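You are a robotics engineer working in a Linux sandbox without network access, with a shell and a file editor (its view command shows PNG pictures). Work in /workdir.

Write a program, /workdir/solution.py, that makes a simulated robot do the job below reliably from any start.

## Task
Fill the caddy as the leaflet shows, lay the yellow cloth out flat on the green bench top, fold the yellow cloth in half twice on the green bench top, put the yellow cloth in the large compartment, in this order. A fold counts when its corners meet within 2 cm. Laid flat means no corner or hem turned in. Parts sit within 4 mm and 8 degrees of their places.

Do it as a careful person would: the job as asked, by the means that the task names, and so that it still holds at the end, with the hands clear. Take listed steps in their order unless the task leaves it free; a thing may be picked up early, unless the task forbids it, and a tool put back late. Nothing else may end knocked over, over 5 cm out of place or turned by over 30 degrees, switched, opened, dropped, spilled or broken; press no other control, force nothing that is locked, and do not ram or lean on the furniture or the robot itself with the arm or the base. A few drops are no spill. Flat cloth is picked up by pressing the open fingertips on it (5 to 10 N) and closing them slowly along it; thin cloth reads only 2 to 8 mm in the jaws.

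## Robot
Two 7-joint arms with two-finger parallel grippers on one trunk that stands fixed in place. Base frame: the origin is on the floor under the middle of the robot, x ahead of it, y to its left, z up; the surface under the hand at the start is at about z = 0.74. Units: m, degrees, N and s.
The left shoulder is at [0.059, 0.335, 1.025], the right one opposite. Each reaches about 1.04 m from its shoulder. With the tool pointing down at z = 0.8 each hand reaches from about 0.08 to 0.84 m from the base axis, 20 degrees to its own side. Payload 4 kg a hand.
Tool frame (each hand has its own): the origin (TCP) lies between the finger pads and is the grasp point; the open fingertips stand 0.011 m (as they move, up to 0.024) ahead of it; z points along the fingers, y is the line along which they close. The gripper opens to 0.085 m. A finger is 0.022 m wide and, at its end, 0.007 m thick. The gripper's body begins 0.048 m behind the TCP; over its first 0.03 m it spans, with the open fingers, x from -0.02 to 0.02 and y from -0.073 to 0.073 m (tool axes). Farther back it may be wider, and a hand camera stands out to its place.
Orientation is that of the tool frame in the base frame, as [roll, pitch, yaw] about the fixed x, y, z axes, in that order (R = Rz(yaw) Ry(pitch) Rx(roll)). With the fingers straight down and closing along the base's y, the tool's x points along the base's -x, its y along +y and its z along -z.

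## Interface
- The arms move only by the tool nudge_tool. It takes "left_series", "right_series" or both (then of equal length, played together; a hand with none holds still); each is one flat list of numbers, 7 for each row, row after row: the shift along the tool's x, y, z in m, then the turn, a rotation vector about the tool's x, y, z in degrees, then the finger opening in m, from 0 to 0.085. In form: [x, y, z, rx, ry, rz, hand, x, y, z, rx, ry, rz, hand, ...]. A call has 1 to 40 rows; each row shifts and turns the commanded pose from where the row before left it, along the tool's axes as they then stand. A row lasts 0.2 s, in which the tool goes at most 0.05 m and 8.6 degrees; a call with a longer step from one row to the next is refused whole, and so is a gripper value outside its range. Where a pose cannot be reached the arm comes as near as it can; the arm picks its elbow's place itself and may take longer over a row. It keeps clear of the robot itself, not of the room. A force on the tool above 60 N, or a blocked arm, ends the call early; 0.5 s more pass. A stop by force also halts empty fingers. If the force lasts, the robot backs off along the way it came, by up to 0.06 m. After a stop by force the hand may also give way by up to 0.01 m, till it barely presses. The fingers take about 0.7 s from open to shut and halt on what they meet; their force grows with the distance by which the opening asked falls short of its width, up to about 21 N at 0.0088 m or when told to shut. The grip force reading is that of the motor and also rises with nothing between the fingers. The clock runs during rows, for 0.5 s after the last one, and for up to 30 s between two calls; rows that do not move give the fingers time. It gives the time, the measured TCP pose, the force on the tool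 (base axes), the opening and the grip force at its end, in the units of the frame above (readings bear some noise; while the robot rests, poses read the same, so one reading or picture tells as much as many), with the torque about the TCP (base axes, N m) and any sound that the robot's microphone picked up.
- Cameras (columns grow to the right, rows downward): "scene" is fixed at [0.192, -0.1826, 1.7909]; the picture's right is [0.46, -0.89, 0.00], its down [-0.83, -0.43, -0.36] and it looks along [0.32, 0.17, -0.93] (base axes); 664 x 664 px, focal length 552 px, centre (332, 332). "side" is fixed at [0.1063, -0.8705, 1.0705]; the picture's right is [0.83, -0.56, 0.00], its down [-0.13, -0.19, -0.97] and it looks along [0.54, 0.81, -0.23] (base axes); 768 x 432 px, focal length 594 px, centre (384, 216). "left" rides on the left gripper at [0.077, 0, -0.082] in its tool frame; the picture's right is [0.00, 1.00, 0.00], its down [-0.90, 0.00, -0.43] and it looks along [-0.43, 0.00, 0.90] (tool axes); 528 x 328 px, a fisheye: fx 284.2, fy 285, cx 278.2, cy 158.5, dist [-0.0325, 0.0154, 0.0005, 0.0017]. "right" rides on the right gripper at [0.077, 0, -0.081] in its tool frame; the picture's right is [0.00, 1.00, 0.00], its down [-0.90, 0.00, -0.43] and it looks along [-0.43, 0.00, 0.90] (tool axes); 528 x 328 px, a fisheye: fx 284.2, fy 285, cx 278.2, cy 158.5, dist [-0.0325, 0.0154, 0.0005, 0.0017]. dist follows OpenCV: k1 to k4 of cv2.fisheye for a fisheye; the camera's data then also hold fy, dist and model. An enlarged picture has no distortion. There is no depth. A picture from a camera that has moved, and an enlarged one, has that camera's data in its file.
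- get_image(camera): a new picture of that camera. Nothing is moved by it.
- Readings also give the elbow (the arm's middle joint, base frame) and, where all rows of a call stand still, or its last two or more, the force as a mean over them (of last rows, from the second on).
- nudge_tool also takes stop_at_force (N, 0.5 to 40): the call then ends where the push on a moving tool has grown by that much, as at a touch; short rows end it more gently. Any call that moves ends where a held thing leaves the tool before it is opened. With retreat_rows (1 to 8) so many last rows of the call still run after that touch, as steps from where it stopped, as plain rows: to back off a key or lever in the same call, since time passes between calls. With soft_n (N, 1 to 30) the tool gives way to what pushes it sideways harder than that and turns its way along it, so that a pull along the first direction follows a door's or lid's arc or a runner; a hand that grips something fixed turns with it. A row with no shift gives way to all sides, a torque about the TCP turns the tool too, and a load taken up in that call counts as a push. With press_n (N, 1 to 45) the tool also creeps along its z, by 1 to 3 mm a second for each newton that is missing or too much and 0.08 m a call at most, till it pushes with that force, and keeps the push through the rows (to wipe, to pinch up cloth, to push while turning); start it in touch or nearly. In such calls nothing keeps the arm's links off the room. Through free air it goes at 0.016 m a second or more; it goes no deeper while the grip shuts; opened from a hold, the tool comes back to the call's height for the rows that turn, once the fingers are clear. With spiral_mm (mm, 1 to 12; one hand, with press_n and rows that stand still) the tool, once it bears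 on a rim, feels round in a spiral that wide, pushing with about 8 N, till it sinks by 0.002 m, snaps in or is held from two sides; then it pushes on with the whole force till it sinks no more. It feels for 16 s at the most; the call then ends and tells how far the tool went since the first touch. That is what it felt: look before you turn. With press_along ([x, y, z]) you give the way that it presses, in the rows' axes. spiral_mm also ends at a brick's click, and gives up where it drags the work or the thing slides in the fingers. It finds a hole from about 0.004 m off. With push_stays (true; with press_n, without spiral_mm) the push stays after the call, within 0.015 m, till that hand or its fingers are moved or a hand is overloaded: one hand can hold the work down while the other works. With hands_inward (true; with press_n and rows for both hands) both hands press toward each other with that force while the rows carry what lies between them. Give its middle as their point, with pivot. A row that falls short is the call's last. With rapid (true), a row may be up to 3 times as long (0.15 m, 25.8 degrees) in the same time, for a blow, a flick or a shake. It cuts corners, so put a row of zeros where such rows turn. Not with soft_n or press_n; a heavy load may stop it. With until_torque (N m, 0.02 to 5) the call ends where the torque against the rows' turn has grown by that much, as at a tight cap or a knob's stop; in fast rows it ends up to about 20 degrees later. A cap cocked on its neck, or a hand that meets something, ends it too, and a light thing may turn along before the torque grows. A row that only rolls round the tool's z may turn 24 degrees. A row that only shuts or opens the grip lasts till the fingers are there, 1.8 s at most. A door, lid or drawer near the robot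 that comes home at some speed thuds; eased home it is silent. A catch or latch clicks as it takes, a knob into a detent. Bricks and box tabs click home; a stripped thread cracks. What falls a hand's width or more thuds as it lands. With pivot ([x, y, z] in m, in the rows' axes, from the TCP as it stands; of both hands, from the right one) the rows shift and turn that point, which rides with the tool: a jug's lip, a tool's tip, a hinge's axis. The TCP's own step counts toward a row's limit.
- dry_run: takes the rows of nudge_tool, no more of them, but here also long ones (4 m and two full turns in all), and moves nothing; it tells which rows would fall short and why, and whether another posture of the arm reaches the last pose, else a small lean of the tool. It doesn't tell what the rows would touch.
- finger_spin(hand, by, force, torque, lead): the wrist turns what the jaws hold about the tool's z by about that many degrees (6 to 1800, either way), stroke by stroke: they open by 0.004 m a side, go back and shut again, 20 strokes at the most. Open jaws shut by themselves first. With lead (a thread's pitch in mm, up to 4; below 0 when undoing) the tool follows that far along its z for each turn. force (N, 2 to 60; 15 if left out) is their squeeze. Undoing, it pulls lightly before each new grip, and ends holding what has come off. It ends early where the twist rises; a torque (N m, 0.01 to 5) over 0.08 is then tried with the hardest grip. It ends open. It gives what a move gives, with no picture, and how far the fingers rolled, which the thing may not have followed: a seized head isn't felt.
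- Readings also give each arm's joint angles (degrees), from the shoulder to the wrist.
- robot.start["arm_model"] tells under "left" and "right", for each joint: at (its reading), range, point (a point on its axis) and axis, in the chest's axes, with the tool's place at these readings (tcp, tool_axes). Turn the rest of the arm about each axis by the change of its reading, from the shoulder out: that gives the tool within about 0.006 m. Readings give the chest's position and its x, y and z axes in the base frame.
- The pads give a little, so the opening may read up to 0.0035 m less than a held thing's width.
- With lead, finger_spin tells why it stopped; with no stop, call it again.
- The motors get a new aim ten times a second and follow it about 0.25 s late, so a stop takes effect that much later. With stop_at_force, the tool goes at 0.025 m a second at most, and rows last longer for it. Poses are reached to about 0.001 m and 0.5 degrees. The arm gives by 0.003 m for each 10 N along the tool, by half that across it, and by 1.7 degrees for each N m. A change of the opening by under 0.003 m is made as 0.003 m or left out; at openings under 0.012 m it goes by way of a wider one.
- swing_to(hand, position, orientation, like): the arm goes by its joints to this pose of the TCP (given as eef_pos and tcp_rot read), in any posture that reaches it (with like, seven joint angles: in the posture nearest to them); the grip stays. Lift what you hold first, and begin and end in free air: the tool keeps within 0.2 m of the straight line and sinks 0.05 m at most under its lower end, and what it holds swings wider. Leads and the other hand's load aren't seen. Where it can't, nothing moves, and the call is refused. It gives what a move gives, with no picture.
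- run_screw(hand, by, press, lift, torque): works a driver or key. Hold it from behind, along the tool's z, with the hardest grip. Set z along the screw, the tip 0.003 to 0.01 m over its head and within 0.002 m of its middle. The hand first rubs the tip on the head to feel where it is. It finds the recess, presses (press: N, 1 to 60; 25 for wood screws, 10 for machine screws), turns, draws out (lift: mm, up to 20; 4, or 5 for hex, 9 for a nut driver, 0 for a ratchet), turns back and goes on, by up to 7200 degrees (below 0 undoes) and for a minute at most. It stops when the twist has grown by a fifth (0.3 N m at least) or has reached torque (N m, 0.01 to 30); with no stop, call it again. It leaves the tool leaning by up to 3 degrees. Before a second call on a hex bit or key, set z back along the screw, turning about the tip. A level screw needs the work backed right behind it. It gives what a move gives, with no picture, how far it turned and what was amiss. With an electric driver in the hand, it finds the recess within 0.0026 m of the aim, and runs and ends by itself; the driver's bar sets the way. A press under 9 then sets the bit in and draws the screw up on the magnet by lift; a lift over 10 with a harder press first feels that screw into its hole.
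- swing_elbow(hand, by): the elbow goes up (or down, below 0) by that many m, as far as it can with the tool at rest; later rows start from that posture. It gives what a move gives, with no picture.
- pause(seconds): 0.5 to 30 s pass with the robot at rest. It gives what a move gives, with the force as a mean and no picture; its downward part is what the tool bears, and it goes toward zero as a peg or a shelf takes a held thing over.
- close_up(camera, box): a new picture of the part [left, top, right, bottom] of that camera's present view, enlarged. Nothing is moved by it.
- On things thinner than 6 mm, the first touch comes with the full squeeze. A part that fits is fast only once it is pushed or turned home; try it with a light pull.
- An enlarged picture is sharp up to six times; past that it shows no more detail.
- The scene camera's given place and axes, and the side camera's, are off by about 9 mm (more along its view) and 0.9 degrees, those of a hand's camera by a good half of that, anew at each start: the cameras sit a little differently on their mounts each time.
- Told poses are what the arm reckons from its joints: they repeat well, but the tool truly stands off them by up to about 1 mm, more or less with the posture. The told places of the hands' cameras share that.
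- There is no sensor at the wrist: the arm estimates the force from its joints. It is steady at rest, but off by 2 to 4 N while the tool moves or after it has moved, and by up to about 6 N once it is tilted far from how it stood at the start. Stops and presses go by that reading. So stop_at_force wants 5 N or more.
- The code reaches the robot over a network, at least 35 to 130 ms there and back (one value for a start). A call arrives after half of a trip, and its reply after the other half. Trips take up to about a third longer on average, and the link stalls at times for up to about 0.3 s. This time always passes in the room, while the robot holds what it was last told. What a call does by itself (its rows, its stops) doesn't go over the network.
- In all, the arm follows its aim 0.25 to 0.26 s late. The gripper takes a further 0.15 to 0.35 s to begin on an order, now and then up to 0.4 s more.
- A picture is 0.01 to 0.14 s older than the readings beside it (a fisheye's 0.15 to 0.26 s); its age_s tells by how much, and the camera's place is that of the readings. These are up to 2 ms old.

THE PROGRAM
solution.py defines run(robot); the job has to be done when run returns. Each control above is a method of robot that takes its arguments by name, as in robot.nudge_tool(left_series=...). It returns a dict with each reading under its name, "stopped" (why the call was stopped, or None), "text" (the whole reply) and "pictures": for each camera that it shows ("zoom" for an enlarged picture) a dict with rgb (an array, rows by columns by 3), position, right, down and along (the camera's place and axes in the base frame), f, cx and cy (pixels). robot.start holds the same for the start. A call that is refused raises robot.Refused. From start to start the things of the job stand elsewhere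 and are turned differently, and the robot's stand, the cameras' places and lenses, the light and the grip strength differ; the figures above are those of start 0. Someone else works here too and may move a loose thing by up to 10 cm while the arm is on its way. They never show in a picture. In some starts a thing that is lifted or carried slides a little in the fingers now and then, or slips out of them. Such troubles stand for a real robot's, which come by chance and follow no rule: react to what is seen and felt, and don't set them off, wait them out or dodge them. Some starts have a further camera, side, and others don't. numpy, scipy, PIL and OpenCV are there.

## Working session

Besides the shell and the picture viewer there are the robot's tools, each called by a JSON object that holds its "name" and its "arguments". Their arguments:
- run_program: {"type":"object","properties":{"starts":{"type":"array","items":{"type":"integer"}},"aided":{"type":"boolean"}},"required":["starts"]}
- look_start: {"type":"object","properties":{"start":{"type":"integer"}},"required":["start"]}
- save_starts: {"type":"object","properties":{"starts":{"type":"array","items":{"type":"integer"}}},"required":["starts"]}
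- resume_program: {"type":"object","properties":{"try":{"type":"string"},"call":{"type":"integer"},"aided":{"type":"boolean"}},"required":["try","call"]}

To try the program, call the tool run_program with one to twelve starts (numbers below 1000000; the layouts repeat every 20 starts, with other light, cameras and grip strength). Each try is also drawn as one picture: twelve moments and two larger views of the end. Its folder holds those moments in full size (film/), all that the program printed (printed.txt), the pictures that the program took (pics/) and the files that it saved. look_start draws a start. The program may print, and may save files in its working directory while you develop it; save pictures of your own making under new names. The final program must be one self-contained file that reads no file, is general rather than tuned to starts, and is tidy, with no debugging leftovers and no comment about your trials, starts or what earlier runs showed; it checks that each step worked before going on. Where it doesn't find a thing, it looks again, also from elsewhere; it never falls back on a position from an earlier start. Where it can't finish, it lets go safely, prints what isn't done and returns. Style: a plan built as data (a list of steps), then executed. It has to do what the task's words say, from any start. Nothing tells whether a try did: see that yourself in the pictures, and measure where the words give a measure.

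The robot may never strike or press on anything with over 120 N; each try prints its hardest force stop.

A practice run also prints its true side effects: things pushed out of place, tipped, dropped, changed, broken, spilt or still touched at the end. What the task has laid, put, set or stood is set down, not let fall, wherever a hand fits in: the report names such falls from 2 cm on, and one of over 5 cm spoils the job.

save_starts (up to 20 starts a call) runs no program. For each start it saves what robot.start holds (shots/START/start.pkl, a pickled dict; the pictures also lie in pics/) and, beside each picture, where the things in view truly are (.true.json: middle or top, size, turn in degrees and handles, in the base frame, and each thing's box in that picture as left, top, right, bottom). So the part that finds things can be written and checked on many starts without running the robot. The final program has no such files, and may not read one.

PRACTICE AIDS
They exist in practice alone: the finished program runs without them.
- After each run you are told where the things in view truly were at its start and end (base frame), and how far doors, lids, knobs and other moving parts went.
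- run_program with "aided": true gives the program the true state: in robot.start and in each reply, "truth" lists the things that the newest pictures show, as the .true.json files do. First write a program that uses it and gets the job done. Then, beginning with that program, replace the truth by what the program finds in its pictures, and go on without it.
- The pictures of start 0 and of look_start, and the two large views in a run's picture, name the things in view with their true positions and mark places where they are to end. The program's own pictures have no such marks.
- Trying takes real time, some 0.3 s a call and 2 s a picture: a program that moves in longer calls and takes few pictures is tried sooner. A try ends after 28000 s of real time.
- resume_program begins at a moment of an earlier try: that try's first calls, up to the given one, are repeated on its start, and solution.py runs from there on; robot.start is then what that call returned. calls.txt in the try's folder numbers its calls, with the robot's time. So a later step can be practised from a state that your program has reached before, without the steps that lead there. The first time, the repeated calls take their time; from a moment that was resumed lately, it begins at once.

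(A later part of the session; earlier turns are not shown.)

{"name": "run_program", "arguments": {"starts": [0,1,2,3,4,5,6,7,8,9,10,11], "aided": true}}

```text
start 0: the program ran to its end; ended at 219 s after 145 calls; force stops 0; side effects: none; picture: runs/036_start0/film.png
truly, at the start (base frame, m): wooden caddy middle [0.602, -0.34, 0.755], turned 97.0 degrees; divider middle [0.385, 0.171, 0.758], turned -89.0 degrees; cream shoe brush middle [0.63, -0.097, 0.759], turned 122.0 degrees; black shoe brush middle [0.472, 0.231, 0.759], turned -76.0 degrees; round dauber middle [0.569, 0.365, 0.758], turned 64.0 degrees; red wax tin middle [0.533, 0.113, 0.752], turned -120.0 degrees; yellow cloth middle [0.663, 0.229, 0.763], its own corners [[0.652, 0.242, 0.741], [0.665, 0.139, 0.741], [0.658, 0.328, 0.757], [0.635, 0.34, 0.741]], 21% lying open; green bench top top [0.68, -0.1, 0.74], turned -90.0 degrees; large compartment top [0.544, -0.348, 0.746], turned 97.0 degrees
truly, at the end (base frame, m): wooden caddy middle [0.604, -0.341, 0.755], turned 97.0 degrees; divider middle [0.656, -0.334, 0.764], turned -83.0 degrees; cream shoe brush middle [0.696, -0.359, 0.765], turned 98.0 degrees; black shoe brush middle [0.748, -0.354, 0.765], turned -83.0 degrees; round dauber middle [0.684, -0.262, 0.764], turned -24.0 degrees; red wax tin middle [0.736, -0.255, 0.758], turned -152.0 degrees; yellow cloth middle [0.663, 0.229, 0.763], its own corners [[0.652, 0.242, 0.741], [0.665, 0.139, 0.741], [0.658, 0.328, 0.757], [0.635, 0.34, 0.741]], 21% lying open; green bench top top [0.68, -0.1, 0.74], turned -90.0 degrees; large compartment top [0.546, -0.348, 0.746], turned 97.0 degrees

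start 1: the program ran to its end; ended at 235 s after 146 calls; force stops 0; side effects: none; picture: runs/036_start1/film.png
truly, at the start (base frame, m): wooden caddy middle [0.545, -0.225, 0.755], turned -17.0 degrees; divider middle [0.344, 0.277, 0.758], turned -97.0 degrees; cream shoe brush middle [0.54, 0.05, 0.759], turned 87.0 degrees; black shoe brush middle [0.375, 0.109, 0.759], turned 164.0 degrees; round dauber middle [0.487, 0.207, 0.758], turned 11.0 degrees; red wax tin middle [0.355, 0.504, 0.752], turned -139.0 degrees; yellow cloth middle [0.608, 0.293, 0.762], its own corners [[0.59, 0.291, 0.741], [0.63, 0.202, 0.742], [0.544, 0.363, 0.753], [0.584, 0.399, 0.742]], 18% lying open; green bench top top [0.63, 0.0, 0.74], turned -90.0 degrees; large compartment top [0.562, -0.168, 0.746], turned -17.0 degrees; shoe care set leaflet middle [0.824, 0.038, 0.873], turned -88.0 degrees
truly, at the end (base frame, m): wooden caddy middle [0.545, -0.225, 0.755], turned -17.0 degrees; divider middle [0.53, -0.274, 0.764], turned 163.0 degrees; cream shoe brush middle [0.491, -0.301, 0.765], turned -17.0 degrees; black shoe brush middle [0.477, -0.35, 0.765], turned 163.0 degrees; round dauber middle [0.585, -0.329, 0.764], turned -6.0 degrees; red wax tin middle [0.57, -0.377, 0.758], turned 118.0 degrees; yellow cloth middle [0.608, 0.293, 0.762], its own corners [[0.59, 0.291, 0.741], [0.63, 0.202, 0.742], [0.544, 0.363, 0.753], [0.584, 0.399, 0.742]], 18% lying open; green bench top top [0.63, 0.0, 0.74], turned -90.0 degrees; large compartment top [0.562, -0.168, 0.746], turned -17.0 degrees

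start 2: the program ran to its end; ended at 286 s after 151 calls; force stops 3, the hardest at 79 N; side effects: none; picture: runs/036_start2/film.png
truly, at the start (base frame, m): wooden caddy middle [0.426, -0.245, 0.755], turned 64.0 degrees; divider middle [0.369, 0.212, 0.758], turned -70.0 degrees; cream shoe brush middle [0.225, 0.081, 0.759], turned -91.0 degrees; black shoe brush middle [0.323, 0.056, 0.759], turned -178.0 degrees; round dauber middle [0.47, 0.406, 0.758], turned -27.0 degrees; red wax tin middle [0.275, 0.501, 0.752], turned 153.0 degrees; yellow cloth middle [0.497, 0.269, 0.757], its own corners [[0.524, 0.267, 0.741], [0.511, 0.145, 0.746], [0.447, 0.297, 0.753], [0.546, 0.389, 0.741]], 22% lying open; green bench top top [0.53, 0.0, 0.74], turned -90.0 degrees; large compartment top [0.373, -0.219, 0.746], turned 64.0 degrees; shoe care set leaflet middle [0.753, -0.013, 0.873], turned -91.0 degrees
truly, at the end (base frame, m): wooden caddy middle [0.423, -0.245, 0.755], turned 64.0 degrees; divider middle [0.478, -0.272, 0.772], turned -121.0 degrees; cream shoe brush middle [0.496, -0.311, 0.774], turned -127.0 degrees; black shoe brush middle [0.536, -0.336, 0.77], turned 64.0 degrees; round dauber middle [0.538, -0.226, 0.768], turned -57.0 degrees; red wax tin middle [0.576, -0.243, 0.764], turned 91.0 degrees; yellow cloth middle [0.497, 0.269, 0.757], its own corners [[0.524, 0.267, 0.741], [0.511, 0.145, 0.746], [0.447, 0.297, 0.753], [0.546, 0.389, 0.741]], 22% lying open; green bench top top [0.53, 0.0, 0.74], turned -90.0 degrees; large compartment top [0.37, -0.219, 0.746], turned 64.0 degrees

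start 3: the program ran to its end; ended at 222 s after 135 calls; force stops 0; side effects: none; picture: runs/036_start3/film.png
truly, at the start (base frame, m): wooden caddy middle [0.516, -0.3, 0.755], turned 158.0 degrees; divider middle [0.319, 0.284, 0.758], turned -90.0 degrees; cream shoe brush middle [0.546, 0.038, 0.759], turned 131.0 degrees; black shoe brush middle [0.368, -0.038, 0.759], turned -179.0 degrees; round dauber middle [0.454, 0.315, 0.758], turned 78.0 degrees; red wax tin middle [0.361, 0.136, 0.752], turned -157.0 degrees; yellow cloth middle [0.606, 0.237, 0.759], its own corners [[0.608, 0.243, 0.741], [0.596, 0.123, 0.744], [0.642, 0.345, 0.762], [0.615, 0.353, 0.742]], 22% lying open; green bench top top [0.63, 0.0, 0.74], turned -90.0 degrees; large compartment top [0.494, -0.354, 0.746], turned 158.0 degrees
truly, at the end (base frame, m): wooden caddy middle [0.515, -0.3, 0.755], turned 158.0 degrees; divider middle [0.535, -0.251, 0.764], turned 158.0 degrees; cream shoe brush middle [0.576, -0.229, 0.765], turned 158.0 degrees; black shoe brush middle [0.595, -0.182, 0.765], turned 158.0 degrees; round dauber middle [0.486, -0.191, 0.764], turned 58.0 degrees; red wax tin middle [0.505, -0.143, 0.758], turned -174.0 degrees; yellow cloth middle [0.606, 0.237, 0.759], its own corners [[0.608, 0.243, 0.741], [0.596, 0.123, 0.744], [0.642, 0.345, 0.762], [0.615, 0.353, 0.742]], 22% lying open; green bench top top [0.63, 0.0, 0.74], turned -90.0 degrees; large compartment top [0.493, -0.354, 0.746], turned 158.0 degrees

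start 4: the program ran to its end; ended at 203 s after 132 calls; force stops 0; side effects: none; picture: runs/036_start4/film.png
truly, at the start (base frame, m): wooden caddy middle [0.527, -0.278, 0.755], turned -108.0 degrees; divider middle [0.335, 0.296, 0.758], turned -75.0 degrees; cream shoe brush middle [0.571, 0.109, 0.759], turned -140.0 degrees; black shoe brush middle [0.465, -0.034, 0.759], turned -154.0 degrees; round dauber middle [0.42, 0.352, 0.758], turned 33.0 degrees; red wax tin middle [0.488, 0.203, 0.752], turned 8.0 degrees; yellow cloth middle [0.638, 0.288, 0.759], its own corners [[0.618, 0.305, 0.741], [0.627, 0.179, 0.743], [0.753, 0.353, 0.749], [0.637, 0.41, 0.742]], 24% lying open; green bench top top [0.63, 0.0, 0.74], turned -90.0 degrees; large compartment top [0.583, -0.297, 0.746], turned -108.0 degrees; shoe care set leaflet middle [0.85, -0.01, 0.873], turned -91.0 degrees
truly, at the end (base frame, m): wooden caddy middle [0.527, -0.278, 0.755], turned -108.0 degrees; divider middle [0.478, -0.261, 0.764], turned -108.0 degrees; cream shoe brush middle [0.452, -0.22, 0.765], turned -108.0 degrees; black shoe brush middle [0.405, -0.205, 0.765], turned -109.0 degrees; round dauber middle [0.422, -0.314, 0.764], turned 10.0 degrees; red wax tin middle [0.374, -0.298, 0.758], turned -17.0 degrees; yellow cloth middle [0.638, 0.288, 0.759], its own corners [[0.618, 0.305, 0.741], [0.627, 0.179, 0.743], [0.753, 0.353, 0.749], [0.637, 0.41, 0.742]], 24% lying open; green bench top top [0.63, 0.0, 0.74], turned -90.0 degrees; large compartment top [0.583, -0.296, 0.746], turned -108.0 degrees

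start 5: the program ran to its end; ended at 227 s after 132 calls; force stops 0; side effects: none; picture: runs/036_start5/film.png
truly, at the start (base frame, m): wooden caddy middle [0.418, -0.523, 0.755], turned -146.0 degrees; divider middle [0.271, 0.152, 0.758], turned -96.0 degrees; cream shoe brush middle [0.409, -0.051, 0.759], turned 18.0 degrees; black shoe brush middle [0.399, 0.128, 0.759], turned 69.0 degrees; round dauber middle [0.237, -0.037, 0.758], turned 106.0 degrees; red wax tin middle [0.269, 0.315, 0.752], turned 5.0 degrees; yellow cloth middle [0.506, 0.152, 0.761], its own corners [[0.505, 0.169, 0.741], [0.49, 0.051, 0.743], [0.631, 0.133, 0.741], [0.509, 0.293, 0.742]], 28% lying open; green bench top top [0.53, -0.15, 0.74], turned -90.0 degrees; large compartment top [0.451, -0.571, 0.746], turned -146.0 degrees; shoe care set leaflet middle [0.748, -0.258, 0.873], turned -91.0 degrees
truly, at the end (base frame, m): wooden caddy middle [0.419, -0.523, 0.755], turned -146.0 degrees; divider middle [0.39, -0.48, 0.764], turned -146.0 degrees; cream shoe brush middle [0.393, -0.432, 0.765], turned 34.0 degrees; black shoe brush middle [0.364, -0.391, 0.77], turned -146.0 degrees; round dauber middle [0.313, -0.488, 0.764], turned 22.0 degrees; red wax tin middle [0.284, -0.447, 0.758], turned -70.0 degrees; yellow cloth middle [0.506, 0.152, 0.761], its own corners [[0.505, 0.169, 0.741], [0.49, 0.051, 0.743], [0.631, 0.133, 0.741], [0.509, 0.293, 0.742]], 28% lying open; green bench top top [0.53, -0.15, 0.74], turned -90.0 degrees; large compartment top [0.452, -0.572, 0.746], turned -146.0 degrees

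start 6: the program ran to its end; ended at 277 s after 167 calls; force stops 0; side effects: none; picture: runs/036_start6/film.png
truly, at the start (base frame, m): wooden caddy middle [0.641, -0.393, 0.755], turned -4.0 degrees; divider middle [0.452, 0.17, 0.758], turned -109.0 degrees; cream shoe brush middle [0.583, 0.347, 0.759], turned -99.0 degrees; black shoe brush middle [0.701, -0.064, 0.759], turned -90.0 degrees; round dauber middle [0.623, 0.014, 0.758], turned 81.0 degrees; red wax tin middle [0.419, 0.379, 0.752], turned 139.0 degrees; yellow cloth middle [0.674, 0.166, 0.763], its own corners [[0.662, 0.178, 0.741], [0.679, 0.072, 0.742], [0.612, 0.201, 0.741], [0.651, 0.269, 0.742]], 19% lying open; green bench top top [0.68, -0.1, 0.74], turned -90.0 degrees; large compartment top [0.646, -0.334, 0.746], turned -4.0 degrees; shoe care set leaflet middle [0.885, -0.139, 0.873], turned -89.0 degrees
truly, at the end (base frame, m): wooden caddy middle [0.646, -0.499, 0.755], turned -11.0 degrees; divider middle [0.639, -0.55, 0.776], turned 169.0 degrees; cream shoe brush middle [0.603, -0.58, 0.77], turned 169.0 degrees; black shoe brush middle [0.591, -0.63, 0.765], turned 169.0 degrees; round dauber middle [0.712, -0.536, 0.764], turned 50.0 degrees; red wax tin middle [0.711, -0.538, 0.794], turned 55.0 degrees; yellow cloth middle [0.674, 0.166, 0.763], its own corners [[0.662, 0.178, 0.741], [0.679, 0.072, 0.742], [0.612, 0.201, 0.741], [0.651, 0.269, 0.742]], 19% lying open; green bench top top [0.68, -0.1, 0.74], turned -90.0 degrees; large compartment top [0.657, -0.441, 0.746], turned -11.0 degrees

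start 7: the program ran to its end; ended at 282 s after 166 calls; force stops 0; side effects: none; picture: runs/036_start7/film.png
truly, at the start (base frame, m): wooden caddy middle [0.634, -0.155, 0.755], turned 9.0 degrees; divider middle [0.409, 0.334, 0.758], turned -89.0 degrees; cream shoe brush middle [0.526, 0.324, 0.759], turned -16.0 degrees; black shoe brush middle [0.636, 0.492, 0.759], turned 177.0 degrees; round dauber middle [0.547, 0.156, 0.758], turned -104.0 degrees; red wax tin middle [0.359, 0.349, 0.752], turned 160.0 degrees; yellow cloth middle [0.661, 0.291, 0.762], its own corners [[0.645, 0.314, 0.741], [0.663, 0.199, 0.742], [0.606, 0.305, 0.756], [0.615, 0.393, 0.741]], 19% lying open; green bench top top [0.68, 0.05, 0.74], turned -90.0 degrees; large compartment top [0.625, -0.097, 0.746], turned 9.0 degrees
truly, at the end (base frame, m): wooden caddy middle [0.633, -0.158, 0.755], turned 7.0 degrees; divider middle [0.641, -0.21, 0.764], turned 7.0 degrees; cream shoe brush middle [0.614, -0.25, 0.765], turned -173.0 degrees; black shoe brush middle [0.62, -0.301, 0.765], turned 7.0 degrees; round dauber middle [0.712, -0.237, 0.764], turned -138.0 degrees; red wax tin middle [0.718, -0.287, 0.758], turned 140.0 degrees; yellow cloth middle [0.661, 0.291, 0.762], its own corners [[0.645, 0.314, 0.741], [0.663, 0.199, 0.742], [0.606, 0.305, 0.756], [0.615, 0.393, 0.741]], 19% lying open; green bench top top [0.68, 0.05, 0.74], turned -90.0 degrees; large compartment top [0.626, -0.1, 0.746], turned 7.0 degrees

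start 8: the program ran to its end; ended at 341 s after 168 calls; force stops 1, the hardest at 60 N; side effects: none; picture: runs/036_start8/film.png
truly, at the start (base frame, m): wooden caddy middle [0.454, -0.221, 0.755], turned -34.0 degrees; divider middle [0.306, 0.201, 0.758], turned -70.0 degrees; cream shoe brush middle [0.483, 0.067, 0.759], turned -59.0 degrees; black shoe brush middle [0.39, 0.103, 0.759], turned 93.0 degrees; round dauber middle [0.381, 0.452, 0.758], turned 146.0 degrees; red wax tin middle [0.56, 0.465, 0.752], turned -69.0 degrees; yellow cloth middle [0.538, 0.288, 0.759], its own corners [[0.518, 0.305, 0.741], [0.527, 0.179, 0.743], [0.654, 0.353, 0.749], [0.537, 0.409, 0.742]], 24% lying open; green bench top top [0.53, 0.0, 0.74], turned -90.0 degrees; large compartment top [0.486, -0.172, 0.746], turned -34.0 degrees; shoe care set leaflet middle [0.759, 0.0, 0.873], turned -90.0 degrees
truly, at the end (base frame, m): wooden caddy middle [0.427, -0.256, 0.755], turned -33.0 degrees; divider middle [0.384, -0.325, 0.76], turned -57.0 degrees; cream shoe brush middle [0.323, -0.357, 0.765], turned -33.0 degrees; black shoe brush middle [0.34, -0.326, 0.78], turned 145.0 degrees; round dauber middle [0.462, -0.335, 0.768], turned 71.0 degrees; red wax tin middle [0.422, -0.385, 0.776], turned -152.0 degrees; yellow cloth middle [0.538, 0.288, 0.759], its own corners [[0.518, 0.305, 0.741], [0.527, 0.179, 0.743], [0.654, 0.353, 0.749], [0.537, 0.409, 0.742]], 24% lying open; green bench top top [0.53, 0.0, 0.74], turned -90.0 degrees; large compartment top [0.459, -0.207, 0.746], turned -33.0 degrees

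start 9: the program ran to its end; ended at 234 s after 135 calls; force stops 0; side effects: none; picture: runs/036_start9/film.png
truly, at the start (base frame, m): wooden caddy middle [0.527, -0.234, 0.755], turned 147.0 degrees; divider middle [0.389, 0.277, 0.758], turned -109.0 degrees; cream shoe brush middle [0.551, 0.116, 0.759], turned 174.0 degrees; black shoe brush middle [0.48, 0.384, 0.759], turned -89.0 degrees; round dauber middle [0.349, 0.03, 0.758], turned 6.0 degrees; red wax tin middle [0.516, 0.484, 0.752], turned 22.0 degrees; yellow cloth middle [0.638, 0.288, 0.759], its own corners [[0.618, 0.305, 0.741], [0.627, 0.179, 0.743], [0.753, 0.353, 0.749], [0.637, 0.41, 0.742]], 24% lying open; green bench top top [0.63, 0.0, 0.74], turned -90.0 degrees; large compartment top [0.495, -0.284, 0.746], turned 147.0 degrees; shoe care set leaflet middle [0.86, 0.053, 0.873], turned -92.0 degrees
truly, at the end (base frame, m): wooden caddy middle [0.524, -0.235, 0.755], turned 146.0 degrees; divider middle [0.554, -0.192, 0.764], turned 146.0 degrees; cream shoe brush middle [0.599, -0.177, 0.765], turned 146.0 degrees; black shoe brush middle [0.628, -0.135, 0.765], turned 146.0 degrees; round dauber middle [0.517, -0.122, 0.764], turned -28.0 degrees; red wax tin middle [0.547, -0.08, 0.758], turned -45.0 degrees; yellow cloth middle [0.638, 0.288, 0.759], its own corners [[0.618, 0.305, 0.741], [0.627, 0.179, 0.743], [0.753, 0.353, 0.749], [0.637, 0.41, 0.742]], 24% lying open; green bench top top [0.63, 0.0, 0.74], turned -90.0 degrees; large compartment top [0.491, -0.283, 0.746], turned 146.0 degrees

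start 10: the program ran to its end; ended at 168 s after 107 calls; force stops 0; side effects: none; picture: runs/036_start10/film.png
truly, at the start (base frame, m): wooden caddy middle [0.669, -0.366, 0.755], turned 106.0 degrees; divider middle [0.5, 0.29, 0.758], turned -91.0 degrees; cream shoe brush middle [0.653, 0.084, 0.759], turned -56.0 degrees; black shoe brush middle [0.427, 0.089, 0.759], turned 68.0 degrees; round dauber middle [0.449, 0.325, 0.758], turned -161.0 degrees; red wax tin middle [0.375, 0.386, 0.752], turned -176.0 degrees; yellow cloth middle [0.633, 0.39, 0.76], its own corners [[0.624, 0.398, 0.741], [0.639, 0.264, 0.742], [0.581, 0.394, 0.755], [0.59, 0.495, 0.741]], 23% lying open; green bench top top [0.68, 0.05, 0.74], turned -90.0 degrees; large compartment top [0.612, -0.382, 0.746], turned 106.0 degrees; shoe care set leaflet middle [0.86, 0.042, 0.873], turned -102.0 degrees
truly, at the end (base frame, m): wooden caddy middle [0.669, -0.365, 0.755], turned 106.0 degrees; divider middle [0.719, -0.351, 0.764], turned -74.0 degrees; cream shoe brush middle [0.538, -0.071, 0.757], turned -145.0 degrees; black shoe brush middle [0.427, 0.089, 0.759], turned 68.0 degrees; round dauber middle [0.449, 0.325, 0.758], turned -161.0 degrees; red wax tin middle [0.375, 0.386, 0.752], turned -176.0 degrees; yellow cloth middle [0.633, 0.39, 0.76], its own corners [[0.624, 0.398, 0.741], [0.639, 0.264, 0.742], [0.581, 0.394, 0.755], [0.59, 0.495, 0.741]], 23% lying open; green bench top top [0.68, 0.05, 0.74], turned -90.0 degrees; large compartment top [0.612, -0.381, 0.746], turned 106.0 degrees; shoe care set leaflet middle [0.86, 0.042, 0.873], turned -102.0 degrees
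cream brush: it slipped out of the fingers
cream brush: the fingers did not get hold of it
cream brush: the fingers did not get hold of it
cream brush: the fingers did not get hold of it
the cream brush does not stand as it should

start 11: the program ran to its end; ended at 201 s after 128 calls; force stops 0; side effects: none; picture: runs/036_start11/film.png
truly, at the start (base frame, m): wooden caddy middle [0.471, -0.528, 0.755], turned 65.0 degrees; divider middle [0.266, 0.101, 0.758], turned -99.0 degrees; cream shoe brush middle [0.426, -0.169, 0.759], turned -79.0 degrees; black shoe brush middle [0.305, -0.064, 0.759], turned -12.0 degrees; round dauber middle [0.44, 0.214, 0.758], turned 63.0 degrees; red wax tin middle [0.48, 0.025, 0.752], turned -126.0 degrees; yellow cloth middle [0.55, 0.234, 0.76], its own corners [[0.534, 0.249, 0.741], [0.546, 0.14, 0.742], [0.53, 0.33, 0.76], [0.524, 0.332, 0.741]], 19% lying open; green bench top top [0.53, -0.1, 0.74], turned -90.0 degrees; large compartment top [0.417, -0.503, 0.746], turned 65.0 degrees; shoe care set leaflet middle [0.723, -0.061, 0.873], turned -99.0 degrees
truly, at the end (base frame, m): wooden caddy middle [0.471, -0.528, 0.755], turned 65.0 degrees; divider middle [0.518, -0.549, 0.764], turned -115.0 degrees; cream shoe brush middle [0.538, -0.592, 0.765], turned -115.0 degrees; black shoe brush middle [0.585, -0.614, 0.765], turned -115.0 degrees; round dauber middle [0.58, -0.503, 0.764], turned -18.0 degrees; red wax tin middle [0.627, -0.525, 0.758], turned 160.0 degrees; yellow cloth middle [0.55, 0.234, 0.76], its own corners [[0.534, 0.249, 0.741], [0.546, 0.14, 0.742], [0.53, 0.33, 0.76], [0.524, 0.332, 0.741]], 19% lying open; green bench top top [0.53, -0.1, 0.74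], turned -90.0 degrees; large compartment top [0.417, -0.503, 0.746], turned 65.0 degrees
```

```bash
cd /workdir; for i in 0 1 2 3 4 5 6 7 8 9 10 11; do echo "== $i"; grep -hE "SEATED|LOST|TROUBLE|FILLED|left [0-9-]|spiral|!" runs/036_start$i/log.txt | sed 's/SEATED//; s/ None//; s/  */ /g' | cut -c1-90 | tr '\n' ';'; echo; done
```

```text
== 0
[56] left 0.7 [-0.22, -0.05, 0.14];[60] divider [-0.4 -0.3] 0 0;[83] left -0.1 [0.08, -0.34, 0.25];[87] cream brush [ 0.9 -0.1] 0 0;[115] left 4.6 [-0.09, -0.07, -0.04];[121] ! 82 nudge_tool stopped in row 12 (right hand): it sank and bears again, or is held ;[121] spiral -0.8 clock: 121.4;[126] black brush [-0.5 -1.3] 0 0;[145] picked dauber left 0 0.0319 0.95 [-0. 0.4] ([0.3, -0.6], 0);[183] left -0.0 [-0.22, -0.05, 0.12];[188] dauber [ 0.7 -0. ] 0 0;[211] left 1.2 [-0.23, -0.03, 0.1];[215] red tin [ 1.3 -1.5] 0 0;[219] FILLED 145;
== 1
[66] left 8.3 [-0.16, -0.03, -0.14];[72] ! 36 nudge_tool stopped in row 12 (right hand): it sank and bears again, or is held f;[72] spiral -0.8 clock: 71.6;[76] divider [-0. 0.8] 0 0;[101] left 0.1 [0.07, 0.25, -0.15];[106] cream brush [0.6 0.5] 0 0;[134] left 0.1 [-0.04, 0.02, -0.08];[138] black brush [1.5 0.6] 0 0;[164] left -1.0 [-0.11, 0.0, -0.02];[168] dauber [0.7 1.2] 0 0;[187] picked red tin left 0 0.0355 1.0 [1. 0.4] ([-1.1, -0.7], 0);[227] left -0.1 [-0.08, 0.15, 0.05];[232] red tin [0.3 2. ] 0 0;[235] FILLED 146;
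== 2
[63] left 23.1 [-0.06, -0.23, 0.04];[66] ! 38 nudge_tool stopped in row 10 (right hand): it sank and bears again, or is held f;[66] spiral 15.5 clock: 65.6;[70] divider [3.1 0.1] 12 7;[93] ! 57 nudge_tool stopped in row 2 (right hand): the force on the tool passed its limit;[95] ! 59 nudge_tool stopped in row 2 (right hand): the force on the tool passed its limit;[96] left 35.9 [0.19, 0.22, -0.02];[107] ! 61 nudge_tool stopped in row 12 (right hand): it sank and bears again, or is held ;[107] spiral 19.6 clock: 106.9;[112] cream brush [ 4. -8.2] 10 10;[136] left 16.1 [-0.01, 0.01, 0.08];[141] ! 83 nudge_tool stopped in row 12 (right hand): it sank and bears again, or is held ;[141] spiral 5.1 clock: 140.7;[145] black brush [-3.6 -1. ] 5 5;[164] picked dauber left -7 0.032 0.93 [-0.9 0.1] ([-0.4, -0.2], 0);[175] ! 103 nudge_tool stopped in row 2 (left hand): the force on the tool passed its limi;[178] left 25.1 [-0.16, -0.1, -0.14];[195] spiral 24.9 clock: 195.1;[200] dauber [ -8.3 -24.3] 9 94;[218] picked red tin left 0 0.0356 1.0 [ 0.5 -0.1] ([-0.7, 0.8], 0);[260] left 4.7 [0.07, -0.08, 0.1];[277] spiral 4.5 clock: 276.8;[282] red tin [0.9 3.4] 6 27;[286] FILLED 151;
== 3
[56] left 27.1 [0.05, 0.0, 0.0];[61] ! 38 nudge_tool stopped in row 12 (right hand): it sank and bears again, or is held f;[61] spiral 3.1 clock: 61.2;[65] divider [-1.1 -1.3] 0 0;[92] left 0.8 [0.04, 0.1, 0.14];[96] cream brush [0. 0.3] 0 0;[122] left 4.1 [-0.34, -0.18, 0.03];[128] ! 83 nudge_tool stopped in row 12 (right hand): it sank and bears again, or is held ;[128] spiral -1.1 clock: 128.4;[133] black brush [0. 0.6] 0 0;[150] picked dauber left 0 0.0313 0.94 [-0.3 -0.1] ([0.1, 1.1], 0);[162] left 4.9 [-0.17, 0.07, 0.25];[179] spiral 2.3 clock: 178.7;[184] dauber [-0.3 -1.2] 0 0;[214] left 0.1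 [-0.38, -0.06, 0.17];[219] red tin [ 0.1 -1.8] 0 0;[222] FILLED 135;
== 4
[69] left 0.1 [0.07, 0.11, -0.02];[73] divider [-0.7 -0.8] 0 0;[98] left 9.9 [-0.05, -0.07, 0.03];[101] ! 60 nudge_tool stopped in row 12 (right hand): it sank and bears again, or is held ;[101] spiral -0.2 clock: 100.9;[105] cream brush [-2. -0.3] 0 0;[128] left -0.0 [0.06, -0.18, -0.07];[132] black brush [-1.7 1.4] 0 0;[149] picked dauber left -7 0.0316 0.94 [0.2 0.2] ([0.5, -1.4], 0);[162] left 0.9 [0.13, 0.1, -0.03];[167] dauber [-1.3 0.3] 0 0;[180] picked red tin left 0 0.036 1.0 [0.9 0.1] ([-1.8, -1.1], 0);[192] left 0.6 [0.32, 0.07, -0.13];[197] red tin [-1.7 0.7] 0 0;[202] FILLED 132;
== 5
[69] left 23.1 [0.12, 0.0, -0.04];[73] ! 38 nudge_tool stopped in row 12 (right hand): it sank and bears again, or is held f;[73] spiral 16.0 clock: 72.6;[77] divider [-0. 0.1] 12 7;[102] left 10.2 [0.42, -0.12, 0.05];[119] spiral -0.5 clock: 119.3;[124] cream brush [-0.2 -0.4] 0 0;[153] left 2.1 [0.07, 0.26, -0.04];[157] black brush [1. 0.4] 5 5;[182] left -0.3 [0.11, -0.22, 0.16];[187] dauber [0.3 0.7] 0 0;[217] left 0.5 [0.01, -0.26, 0.16];[222] red tin [1.4 1.5] 0 0;[227] FILLED 132;
== 6
[55] left 22.6 [-0.07, 0.18, -0.11];[58] ! 38 nudge_tool stopped in row 10 (right hand): it sank and bears again, or is held f;[58] spiral 15.5 clock: 57.9;[62] divider [ 1.6 -0. ] 12 7;[81] picked cream brush left 0 0.0307 0.95 [-0.4 -0.1] ([0.5, -0.2], -0.4);[122] left 9.5 [-0.35, 0.04, -0.08];[126] ! 78 nudge_tool stopped in row 12 (right hand): it sank and bears again, or is held ;[126] spiral 4.0 clock: 126.1;[130] cream brush [ 3.2 -1.1] 5 5;[157] left 0.8 [0.06, 0.09, 0.06];[161] black brush [ 0.7 -0.4] 0 0;[187] left 1.5 [-0.13, 0.13, 0.03];[192] dauber [-0.5 59.2] 0 0;[210] picked red tin left 0 0.036 1.0 [0.7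 0.2] ([-1.4, -0.2], 0);[249] ! 159 nudge_tool stopped in row 2 (right hand): the arm was blocked (hand on somethi;[251] left 21.7 [-0.24, 0.24, -0.05];[268] spiral 21.5 clock: 268.4;[274] red tin [ 3.2 114.1] 36 0;[277] FILLED 167;
== 7
[69] left 23.0 [-0.22, -0.03, 0.05];[80] ! 38 nudge_tool stopped in row 12 (right hand): it sank and bears again, or is held f;[80] spiral 13.2 clock: 80.3;[85] divider [ 1.6 -0.6] 0 0;[104] picked cream brush left 0 0.0307 0.98 [1.3 0. ] ([-1.4, -0.7], -0.3);[144] left -0.1 [-0.09, 0.06, 0.06];[148] cream brush [-0.2 -1. ] 0 0;[168] picked black brush left 0 0.0307 0.95 [ 1.8 -0. ] ([-1.2, -0.5], 0.5);[209] left 0.6 [-0.27, 0.03, 0.14];[214] black brush [-0.3 -0.3] 0 0;[239] left -0.6 [-0.26, 0.09, 0.01];[244] dauber [0.8 1. ] 0 0;[273] left 0.5 [-0.26, 0.11, 0.17];[278] red tin [0.6 1.6] 0 0;[282] FILLED 166;
== 8
[67] left 23.1 [0.14, -0.04, 0.15];[74] ! 38 nudge_tool stopped in row 12 (right hand): it sank and bears again, or is held f;[74] spiral 7.0 clock: 74.5;[79] divider [ 3. -2.1] 13 7;[96] picked cream brush left 0 0.0308 0.8 [-0.3 0.1] ([0.5, -0.1], -0.1);[107] left 8.5 [-0.34, -0.08, -0.18];[124] spiral 8.5 clock: 124.0;[129] cream brush [-2.7 -0.2] 18 0;[143] picked black brush left 0 0.0308 0.85 [0.3 0.1] ([0.8, -0.2], 0.1);[150] ! 81 nudge_tool stopped in row 2 (left hand): the force on the tool passed its limit;[154] left 8.3 [-0.06, -0.06, -0.16];[171] spiral 8.3 clock: 170.9;[176] black brush [ 0.8 39.9] 16 9;[194] picked dauber left 0 0.0316 0.9 [ 0.1 -0.1] ([0.7, 0.4], 0);[233] left 9.1 [0.19, -0.29, 0.14];[250] spiral 0.4 clock: 250.4;[256] dauber [ 4.4 41.8] 4 19;[276] picked red tin left 0 0.0355 1.0 [ 0.9 -0.1] ([-0.3, 0.2], 0);[316] left 6.5 [0.1, -0.2, 0.19];[333] spiral 6.6 clock: 333.0;[338] red tin [-1.9 29.1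] 18 0;[341] FILLED 168;
== 9
[43] picked divider left 0 0.0082 1.0 [1.6 0.3] ([-0.1, -0.2], 0.1);[52] left 18.5 [-0.03, -0.02, -0.03];[59] ! 36 nudge_tool stopped in row 12 (left hand): it sank and bears again, or is held fr;[59] spiral 1.3 clock: 58.6;[63] divider [ 0.6 -0.7] 0 0;[94] left 9.7 [-0.02, 0.08, 0.12];[102] ! 60 nudge_tool stopped in row 12 (right hand): it sank and bears again, or is held ;[102] spiral 4.1 clock: 101.6;[106] cream brush [ 1.1 -0.5] 0 0;[125] picked black brush left 0 0.0313 0.9 [-0.6 -0.2] ([1.0, -0.3], -0.3);[136] left 8.3 [-0.09, 0.03, 0.04];[154] spiral -2.6 clock: 154.3;[160] black brush [-0.3 -1.1] 0 0;[190] left 0.3 [0.02, -0.18, -0.03];[194] dauber [ 1. -0.8] 0 0;[211] picked red tin left 0 0.0357 1.0 [0.6 0.3] ([-0.7, -0.1], 0);[224] left -0.4 [-0.32, 0.08, -0.03];[229] red tin [-0.4 -1.4] 0 0;[234] FILLED 135;
== 10
[59] left 22.8 [0.03, 0.06, -0.01];[65] ! 38 nudge_tool stopped in row 12 (right hand): it sank and bears again, or is held f;[65] spiral 16.3 clock: 64.9;[70] divider [-0.3 0.1] 0 0;[90] picked cream brush left 0 0.0308 0.91 [ 0. -0.3] ([-0.0, 0.5], -0.6);[94] ! 54 nudge_tool stopped in row 15 (left hand): the held thing left the tool; the comm;[94] LOST stopped in row 15 (left hand): the held thing left the tool; the commanded pose ;[168] TROUBLE the cream brush does not stand as it should;
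== 11
[60] left 23.7 [0.14, 0.2, 0.1];[67] ! 35 nudge_tool stopped in row 12 (right hand): it sank and bears again, or is held f;[67] spiral -1.1 clock: 67.3;[71] divider [0.8 0.5] 0 0;[97] left 0.3 [0.35, -0.01, 0.01];[101] cream brush [0.3 1.2] 0 0;[129] left 0.2 [0.31, -0.03, 0.06];[133] black brush [0.2 0.3] 0 0;[161] left 0.4 [0.05, 0.13, 0.07];[166] dauber [0.7 0.8] 0 0;[193] left 0.6 [0.41, -0.26, 0.03];[198] red tin [ 0.6 -0.1] 0 0;[201] FILLED 128;
```

```bash
cd /workdir; for i in 0 1 2 3 4 5 6 7 8 9 10 11; do echo "== $i"; grep -hE "hover|^\[[0-9]+\] \[|left [0-9-]+\." runs/036_start$i/log.txt | grep -v picked | sed 's/^\[[0-9]*\] //; s/ None//; s/  */ /g; s/in hand/H/; s/hover//; s/\(left [0-9.-]*\).*/\1@/; s/, /,/g' | tr '\n' ' ' | tr '@' '\n'; done; grep -A2 LOST runs/036_start10/log.txt | cut -c1-300
```

```text
== 0
 ([0.1,-0.2],0.34) H [0.5,-0.0,3.0,3] [-0.5 0. 0.5] -0.04 left 0.7
  ([-0.3,-0.5],0.36) H [-0.4,0.1,-0.1,0] [0.2 0. 1. ] 0.34 left -0.1
  ([-0.6,-0.1],0.4) H [0.1,0.2,0.5,0] [-0.1 0. -0.1] 0.1 left 4.6
  ([-0.6,0.2],0.28) H [-0.0,0.6,-0.6,0] [-0.1 0.3 -0. ] 0.02 left -0.0
  ([-0.5,0.4],0.25) H [0.6,0.6,0.9,1] [ 0.1 0.3 -0.1] 0.05 left 1.2
 == 1
 ([-0.9,-0.6],0.25) H [-0.5,0.3,-0.1,0] [0.9 0.4 0.4] 0.35 left 8.3
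  ([-0.8,-0.9],0.14) H [-0.5,0.4,0.7,0] [-0.1 0.4 -0. ] 0.16 left 0.1
  ([-0.8,-0.2],0.13) H [1.1,-0.2,0.4,0] [ 0.4 -0. 0.4] 0.17 left 0.1
  ([-1.0,-0.8],0.2) H [0.7,0.2,-1.4,0] [-0.2 -0.1 -0.3] 0.3 left -1.0
  ([-1.3,-1.1],0.14) H [1.0,-0.7,-0.3,0] [-0.3 0.2 -0.1] -0.14 left -0.1
 == 2
 ([-0.4,-0.7],0.27) H [1.7,-0.2,-0.1,0] [-0. 0.8 0.1] 0.03 left 23.1
  ([-1.1,-0.6],0.34) H [-0.5,-0.4,0.5,0] [ 8. -2.4 24.8] 0.26 left 35.9
  ([0.6,0.5],0.24) H [0.9,-0.4,0.6,0] [ 0.8 -0.7 4.8] 0.16 left 16.1
  ([0.2,1.1],0.28) H [-0.6,0.1,0.0,1] [ 1.9 -4.2 13.9] -0.12 left 25.1
  ([0.5,0.8],0.15) H [1.4,-0.5,-0.1,0] [-0.2 -0.7 0.7] 0.35 left 4.7
 == 3
 ([0.2,-0.9],-0.22) H [1.1,-0.5,6.9,7] [ 0.3 -0.1 0.1] -0.18 left 27.1
  ([-0.1,-0.4],-0.21) H [0.1,-0.2,1.3,0] [-0.5 0.1 0.3] -0.19 left 0.8
  ([0.3,-0.2],-0.27) H [1.2,0.1,-0.0,0] [0.7 0.4 0.7] -0.13 left 4.1
  ([0.3,-1.7],-0.35) H [-1.0,0.1,5.5,0] [-0.2 -0.5 0.2] 0.15 left 4.9
  ([0.0,0.3],-0.11) H [1.6,-0.1,-0.2,0] [ 0. -0.1 -0.3] 0.01 left 0.1
 == 4
 ([0.3,0.5],-0.38) H [-0.3,0.8,0.4,0] [-0.4 0.1 0.8] 0.08 left 0.1
  ([0.4,0.4],-0.38) H [0.1,0.5,-0.1,0] [ 0.7 0.3 -0.2] 0.38 left 9.9
  ([0.5,0.8],-0.53) H [-0.2,0.8,0.5,0] [ 0.1 0.2 -0.2] 0.13 left -0.0
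  ([-0.2,0.5],-0.53) H [0.9,-0.5,1.1,1] [ 1. 0. -0.2] -0.27 left 0.9
  ([-0.4,0.2],-0.57) H [1.3,-0.9,0.2,1] [ 0.1 -0.3 -0.2] 0.07 left 0.6
 == 5
 ([0.4,-0.5],0.36) H [0.4,0.7,-0.4,0] [-0.1 0.1 -0.8] -0.16 left 23.1
  ([0.3,-0.3],0.35) H [0.3,-0.6,0.6,0] [0.3 0.1 0.7] -0.15 left 10.2
  ([0.6,-0.3],0.0) H [-1.3,0.1,0.0,0] [-0.2 -0.6 0.5] -0.1 left 2.1
  ([0.5,-1.3],0.19) H [-0.2,0.2,-0.2,1] [1. 0.2 0.8] 0.01 left -0.3
  H [1.5,-0.2,0.2,1] [-0.6 0.4 -0.1] -0.07 left 0.5
 == 6
 ([-0.5,0.5],-0.05) H [0.3,0.1,0.7,0] [0. 0.1 1. ] 0.15 left 22.6
  ([-1.1,0.1],-0.13) H [-0.0,-0.2,-0.2,0] [ 0.5 1.1 -0. ] -0.17 left 9.5
  ([-0.7,0.3],-0.17) H [0.2,-0.6,0.3,0] [ 0.2 0.5 -0.1] 0.17 left 0.8
  ([0.6,-54.8],0.43) H [1.5,0.2,-0.2,6] [-0. 0. -0.4] -0.13 left 1.5
  H [1.4,-0.0,-0.1,1] [ 5. -1.9 10.3] 0.07 left 21.7
 == 7
 ([0.1,-1.0],-0.21) H [2.2,0.2,-0.8,0] [ 0. -0.4 -0.4] -0.19 left 23.0
  ([0.2,-0.6],0.35) H [-0.1,0.8,-0.7,0] [ 0.1 0.2 -0.1] -0.15 left -0.1
  ([0.1,-0.5],0.4) H [-0.3,0.8,0.3,0] [-0.9 -0.1 0.5] -0.3 left 0.6
  ([0.3,-0.7],0.39) H [-1.1,-0.1,-0.4,0] [0.9 0.3 0.7] -0.09 left -0.6
  ([0.2,-0.9],0.36) H [0.2,0.1,0.8,0] [-0.1 0.4 -0.2] 0.04 left 0.5
 == 8
 ([0.7,-0.4],0.45) H [-0.0,0.6,-0.9,0] [ 0.4 -0.2 -0.3] -0.05 left 23.1
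  ([0.6,0.6],-0.4) H [-0.2,-1.0,0.6,0] [-0.8 -0.1 -2.7] 0.2 left 8.5
  H [-0.1,-0.9,-4.7,0] [ 0.3 -0.4 -0.9] -0.0 left 8.3
  ([0.4,-37.8],-0.21) H [-0.4,-0.0,-0.4,0] [ 0. -0.1 -0.3] -0.09 left 9.1
  ([0.4,-29.2],-0.61) H [0.8,0.2,1.3,0] [ 0.9 -0.9 0.2] 0.11 left 6.5
 == 9
 ([0.4,-1.1],-0.23) H [1.5,-0.4,6.8,7] [-0.2 0.2 0.1] 0.03 left 18.5
  ([-0.3,-0.2],0.51) H [1.6,-0.2,4.7,0] [ 0.5 -0.2 -0.1] 0.09 left 9.7
  ([-0.7,-0.1],0.43) H [-0.5,-0.7,-0.7,0] [ 0.2 -1.1 0.5] 0.07 left 8.3
  ([-0.4,0.8],-0.3) H [0.2,0.4,0.3,1] [0.5 0.1 0.4] -0.1 left 0.3
  H [0.4,0.6,-0.4,0] [ 0.9 0.2 -0.8] -0.1 left -0.4
 == 10
 ([0.5,0.6],-0.0) H [1.0,0.8,3.6,2] [0.4 0.4 0.2] -0.1 left 22.8
 == 11
 ([0.0,-1.0],0.46) H [-0.1,-0.4,0.6,0] [ 0.1 0.1 -0.3] -0.06 left 23.7
  ([-0.1,-1.0],0.46) H [-0.5,-0.4,0.6,0] [0.5 0.1 0.5] 0.04 left 0.3
  ([0.3,-1.0],0.51) H [0.1,-0.0,0.1,0] [ 0.2 -0.1 0.2] 0.09 left 0.2
  ([0.1,-0.1],0.43) H [-0.3,-0.3,-0.2,0] [-0.2 -0.1 -0.1] -0.03 left 0.4
  ([0.1,-0.1],0.37) H [0.6,-0.3,0.0,0] [-0.1 0.5 0.7] -0.17 left 0.6
 [94] LOST stopped in row 15 (left hand): the held thing left the tool; the commanded pose is now the measured one 0.0
[94]  left pos [ 0.4765 -0.0299  0.8459] h 44.8 err [0. 0. 0.] F [-0.6  0.5 -1.2] w 0.0 q [ 21.  50. -38.  79.  32.  62.  71.]
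[94] {'name': 'cream shoe brush', 'centre': [0.532, -0.064, 0.757], 'size': [0.12, 0.035, 0.038], 'yaw': -144.0, 'tilt': 95, 'foot_top_z': [0.738, 0.776]}
```

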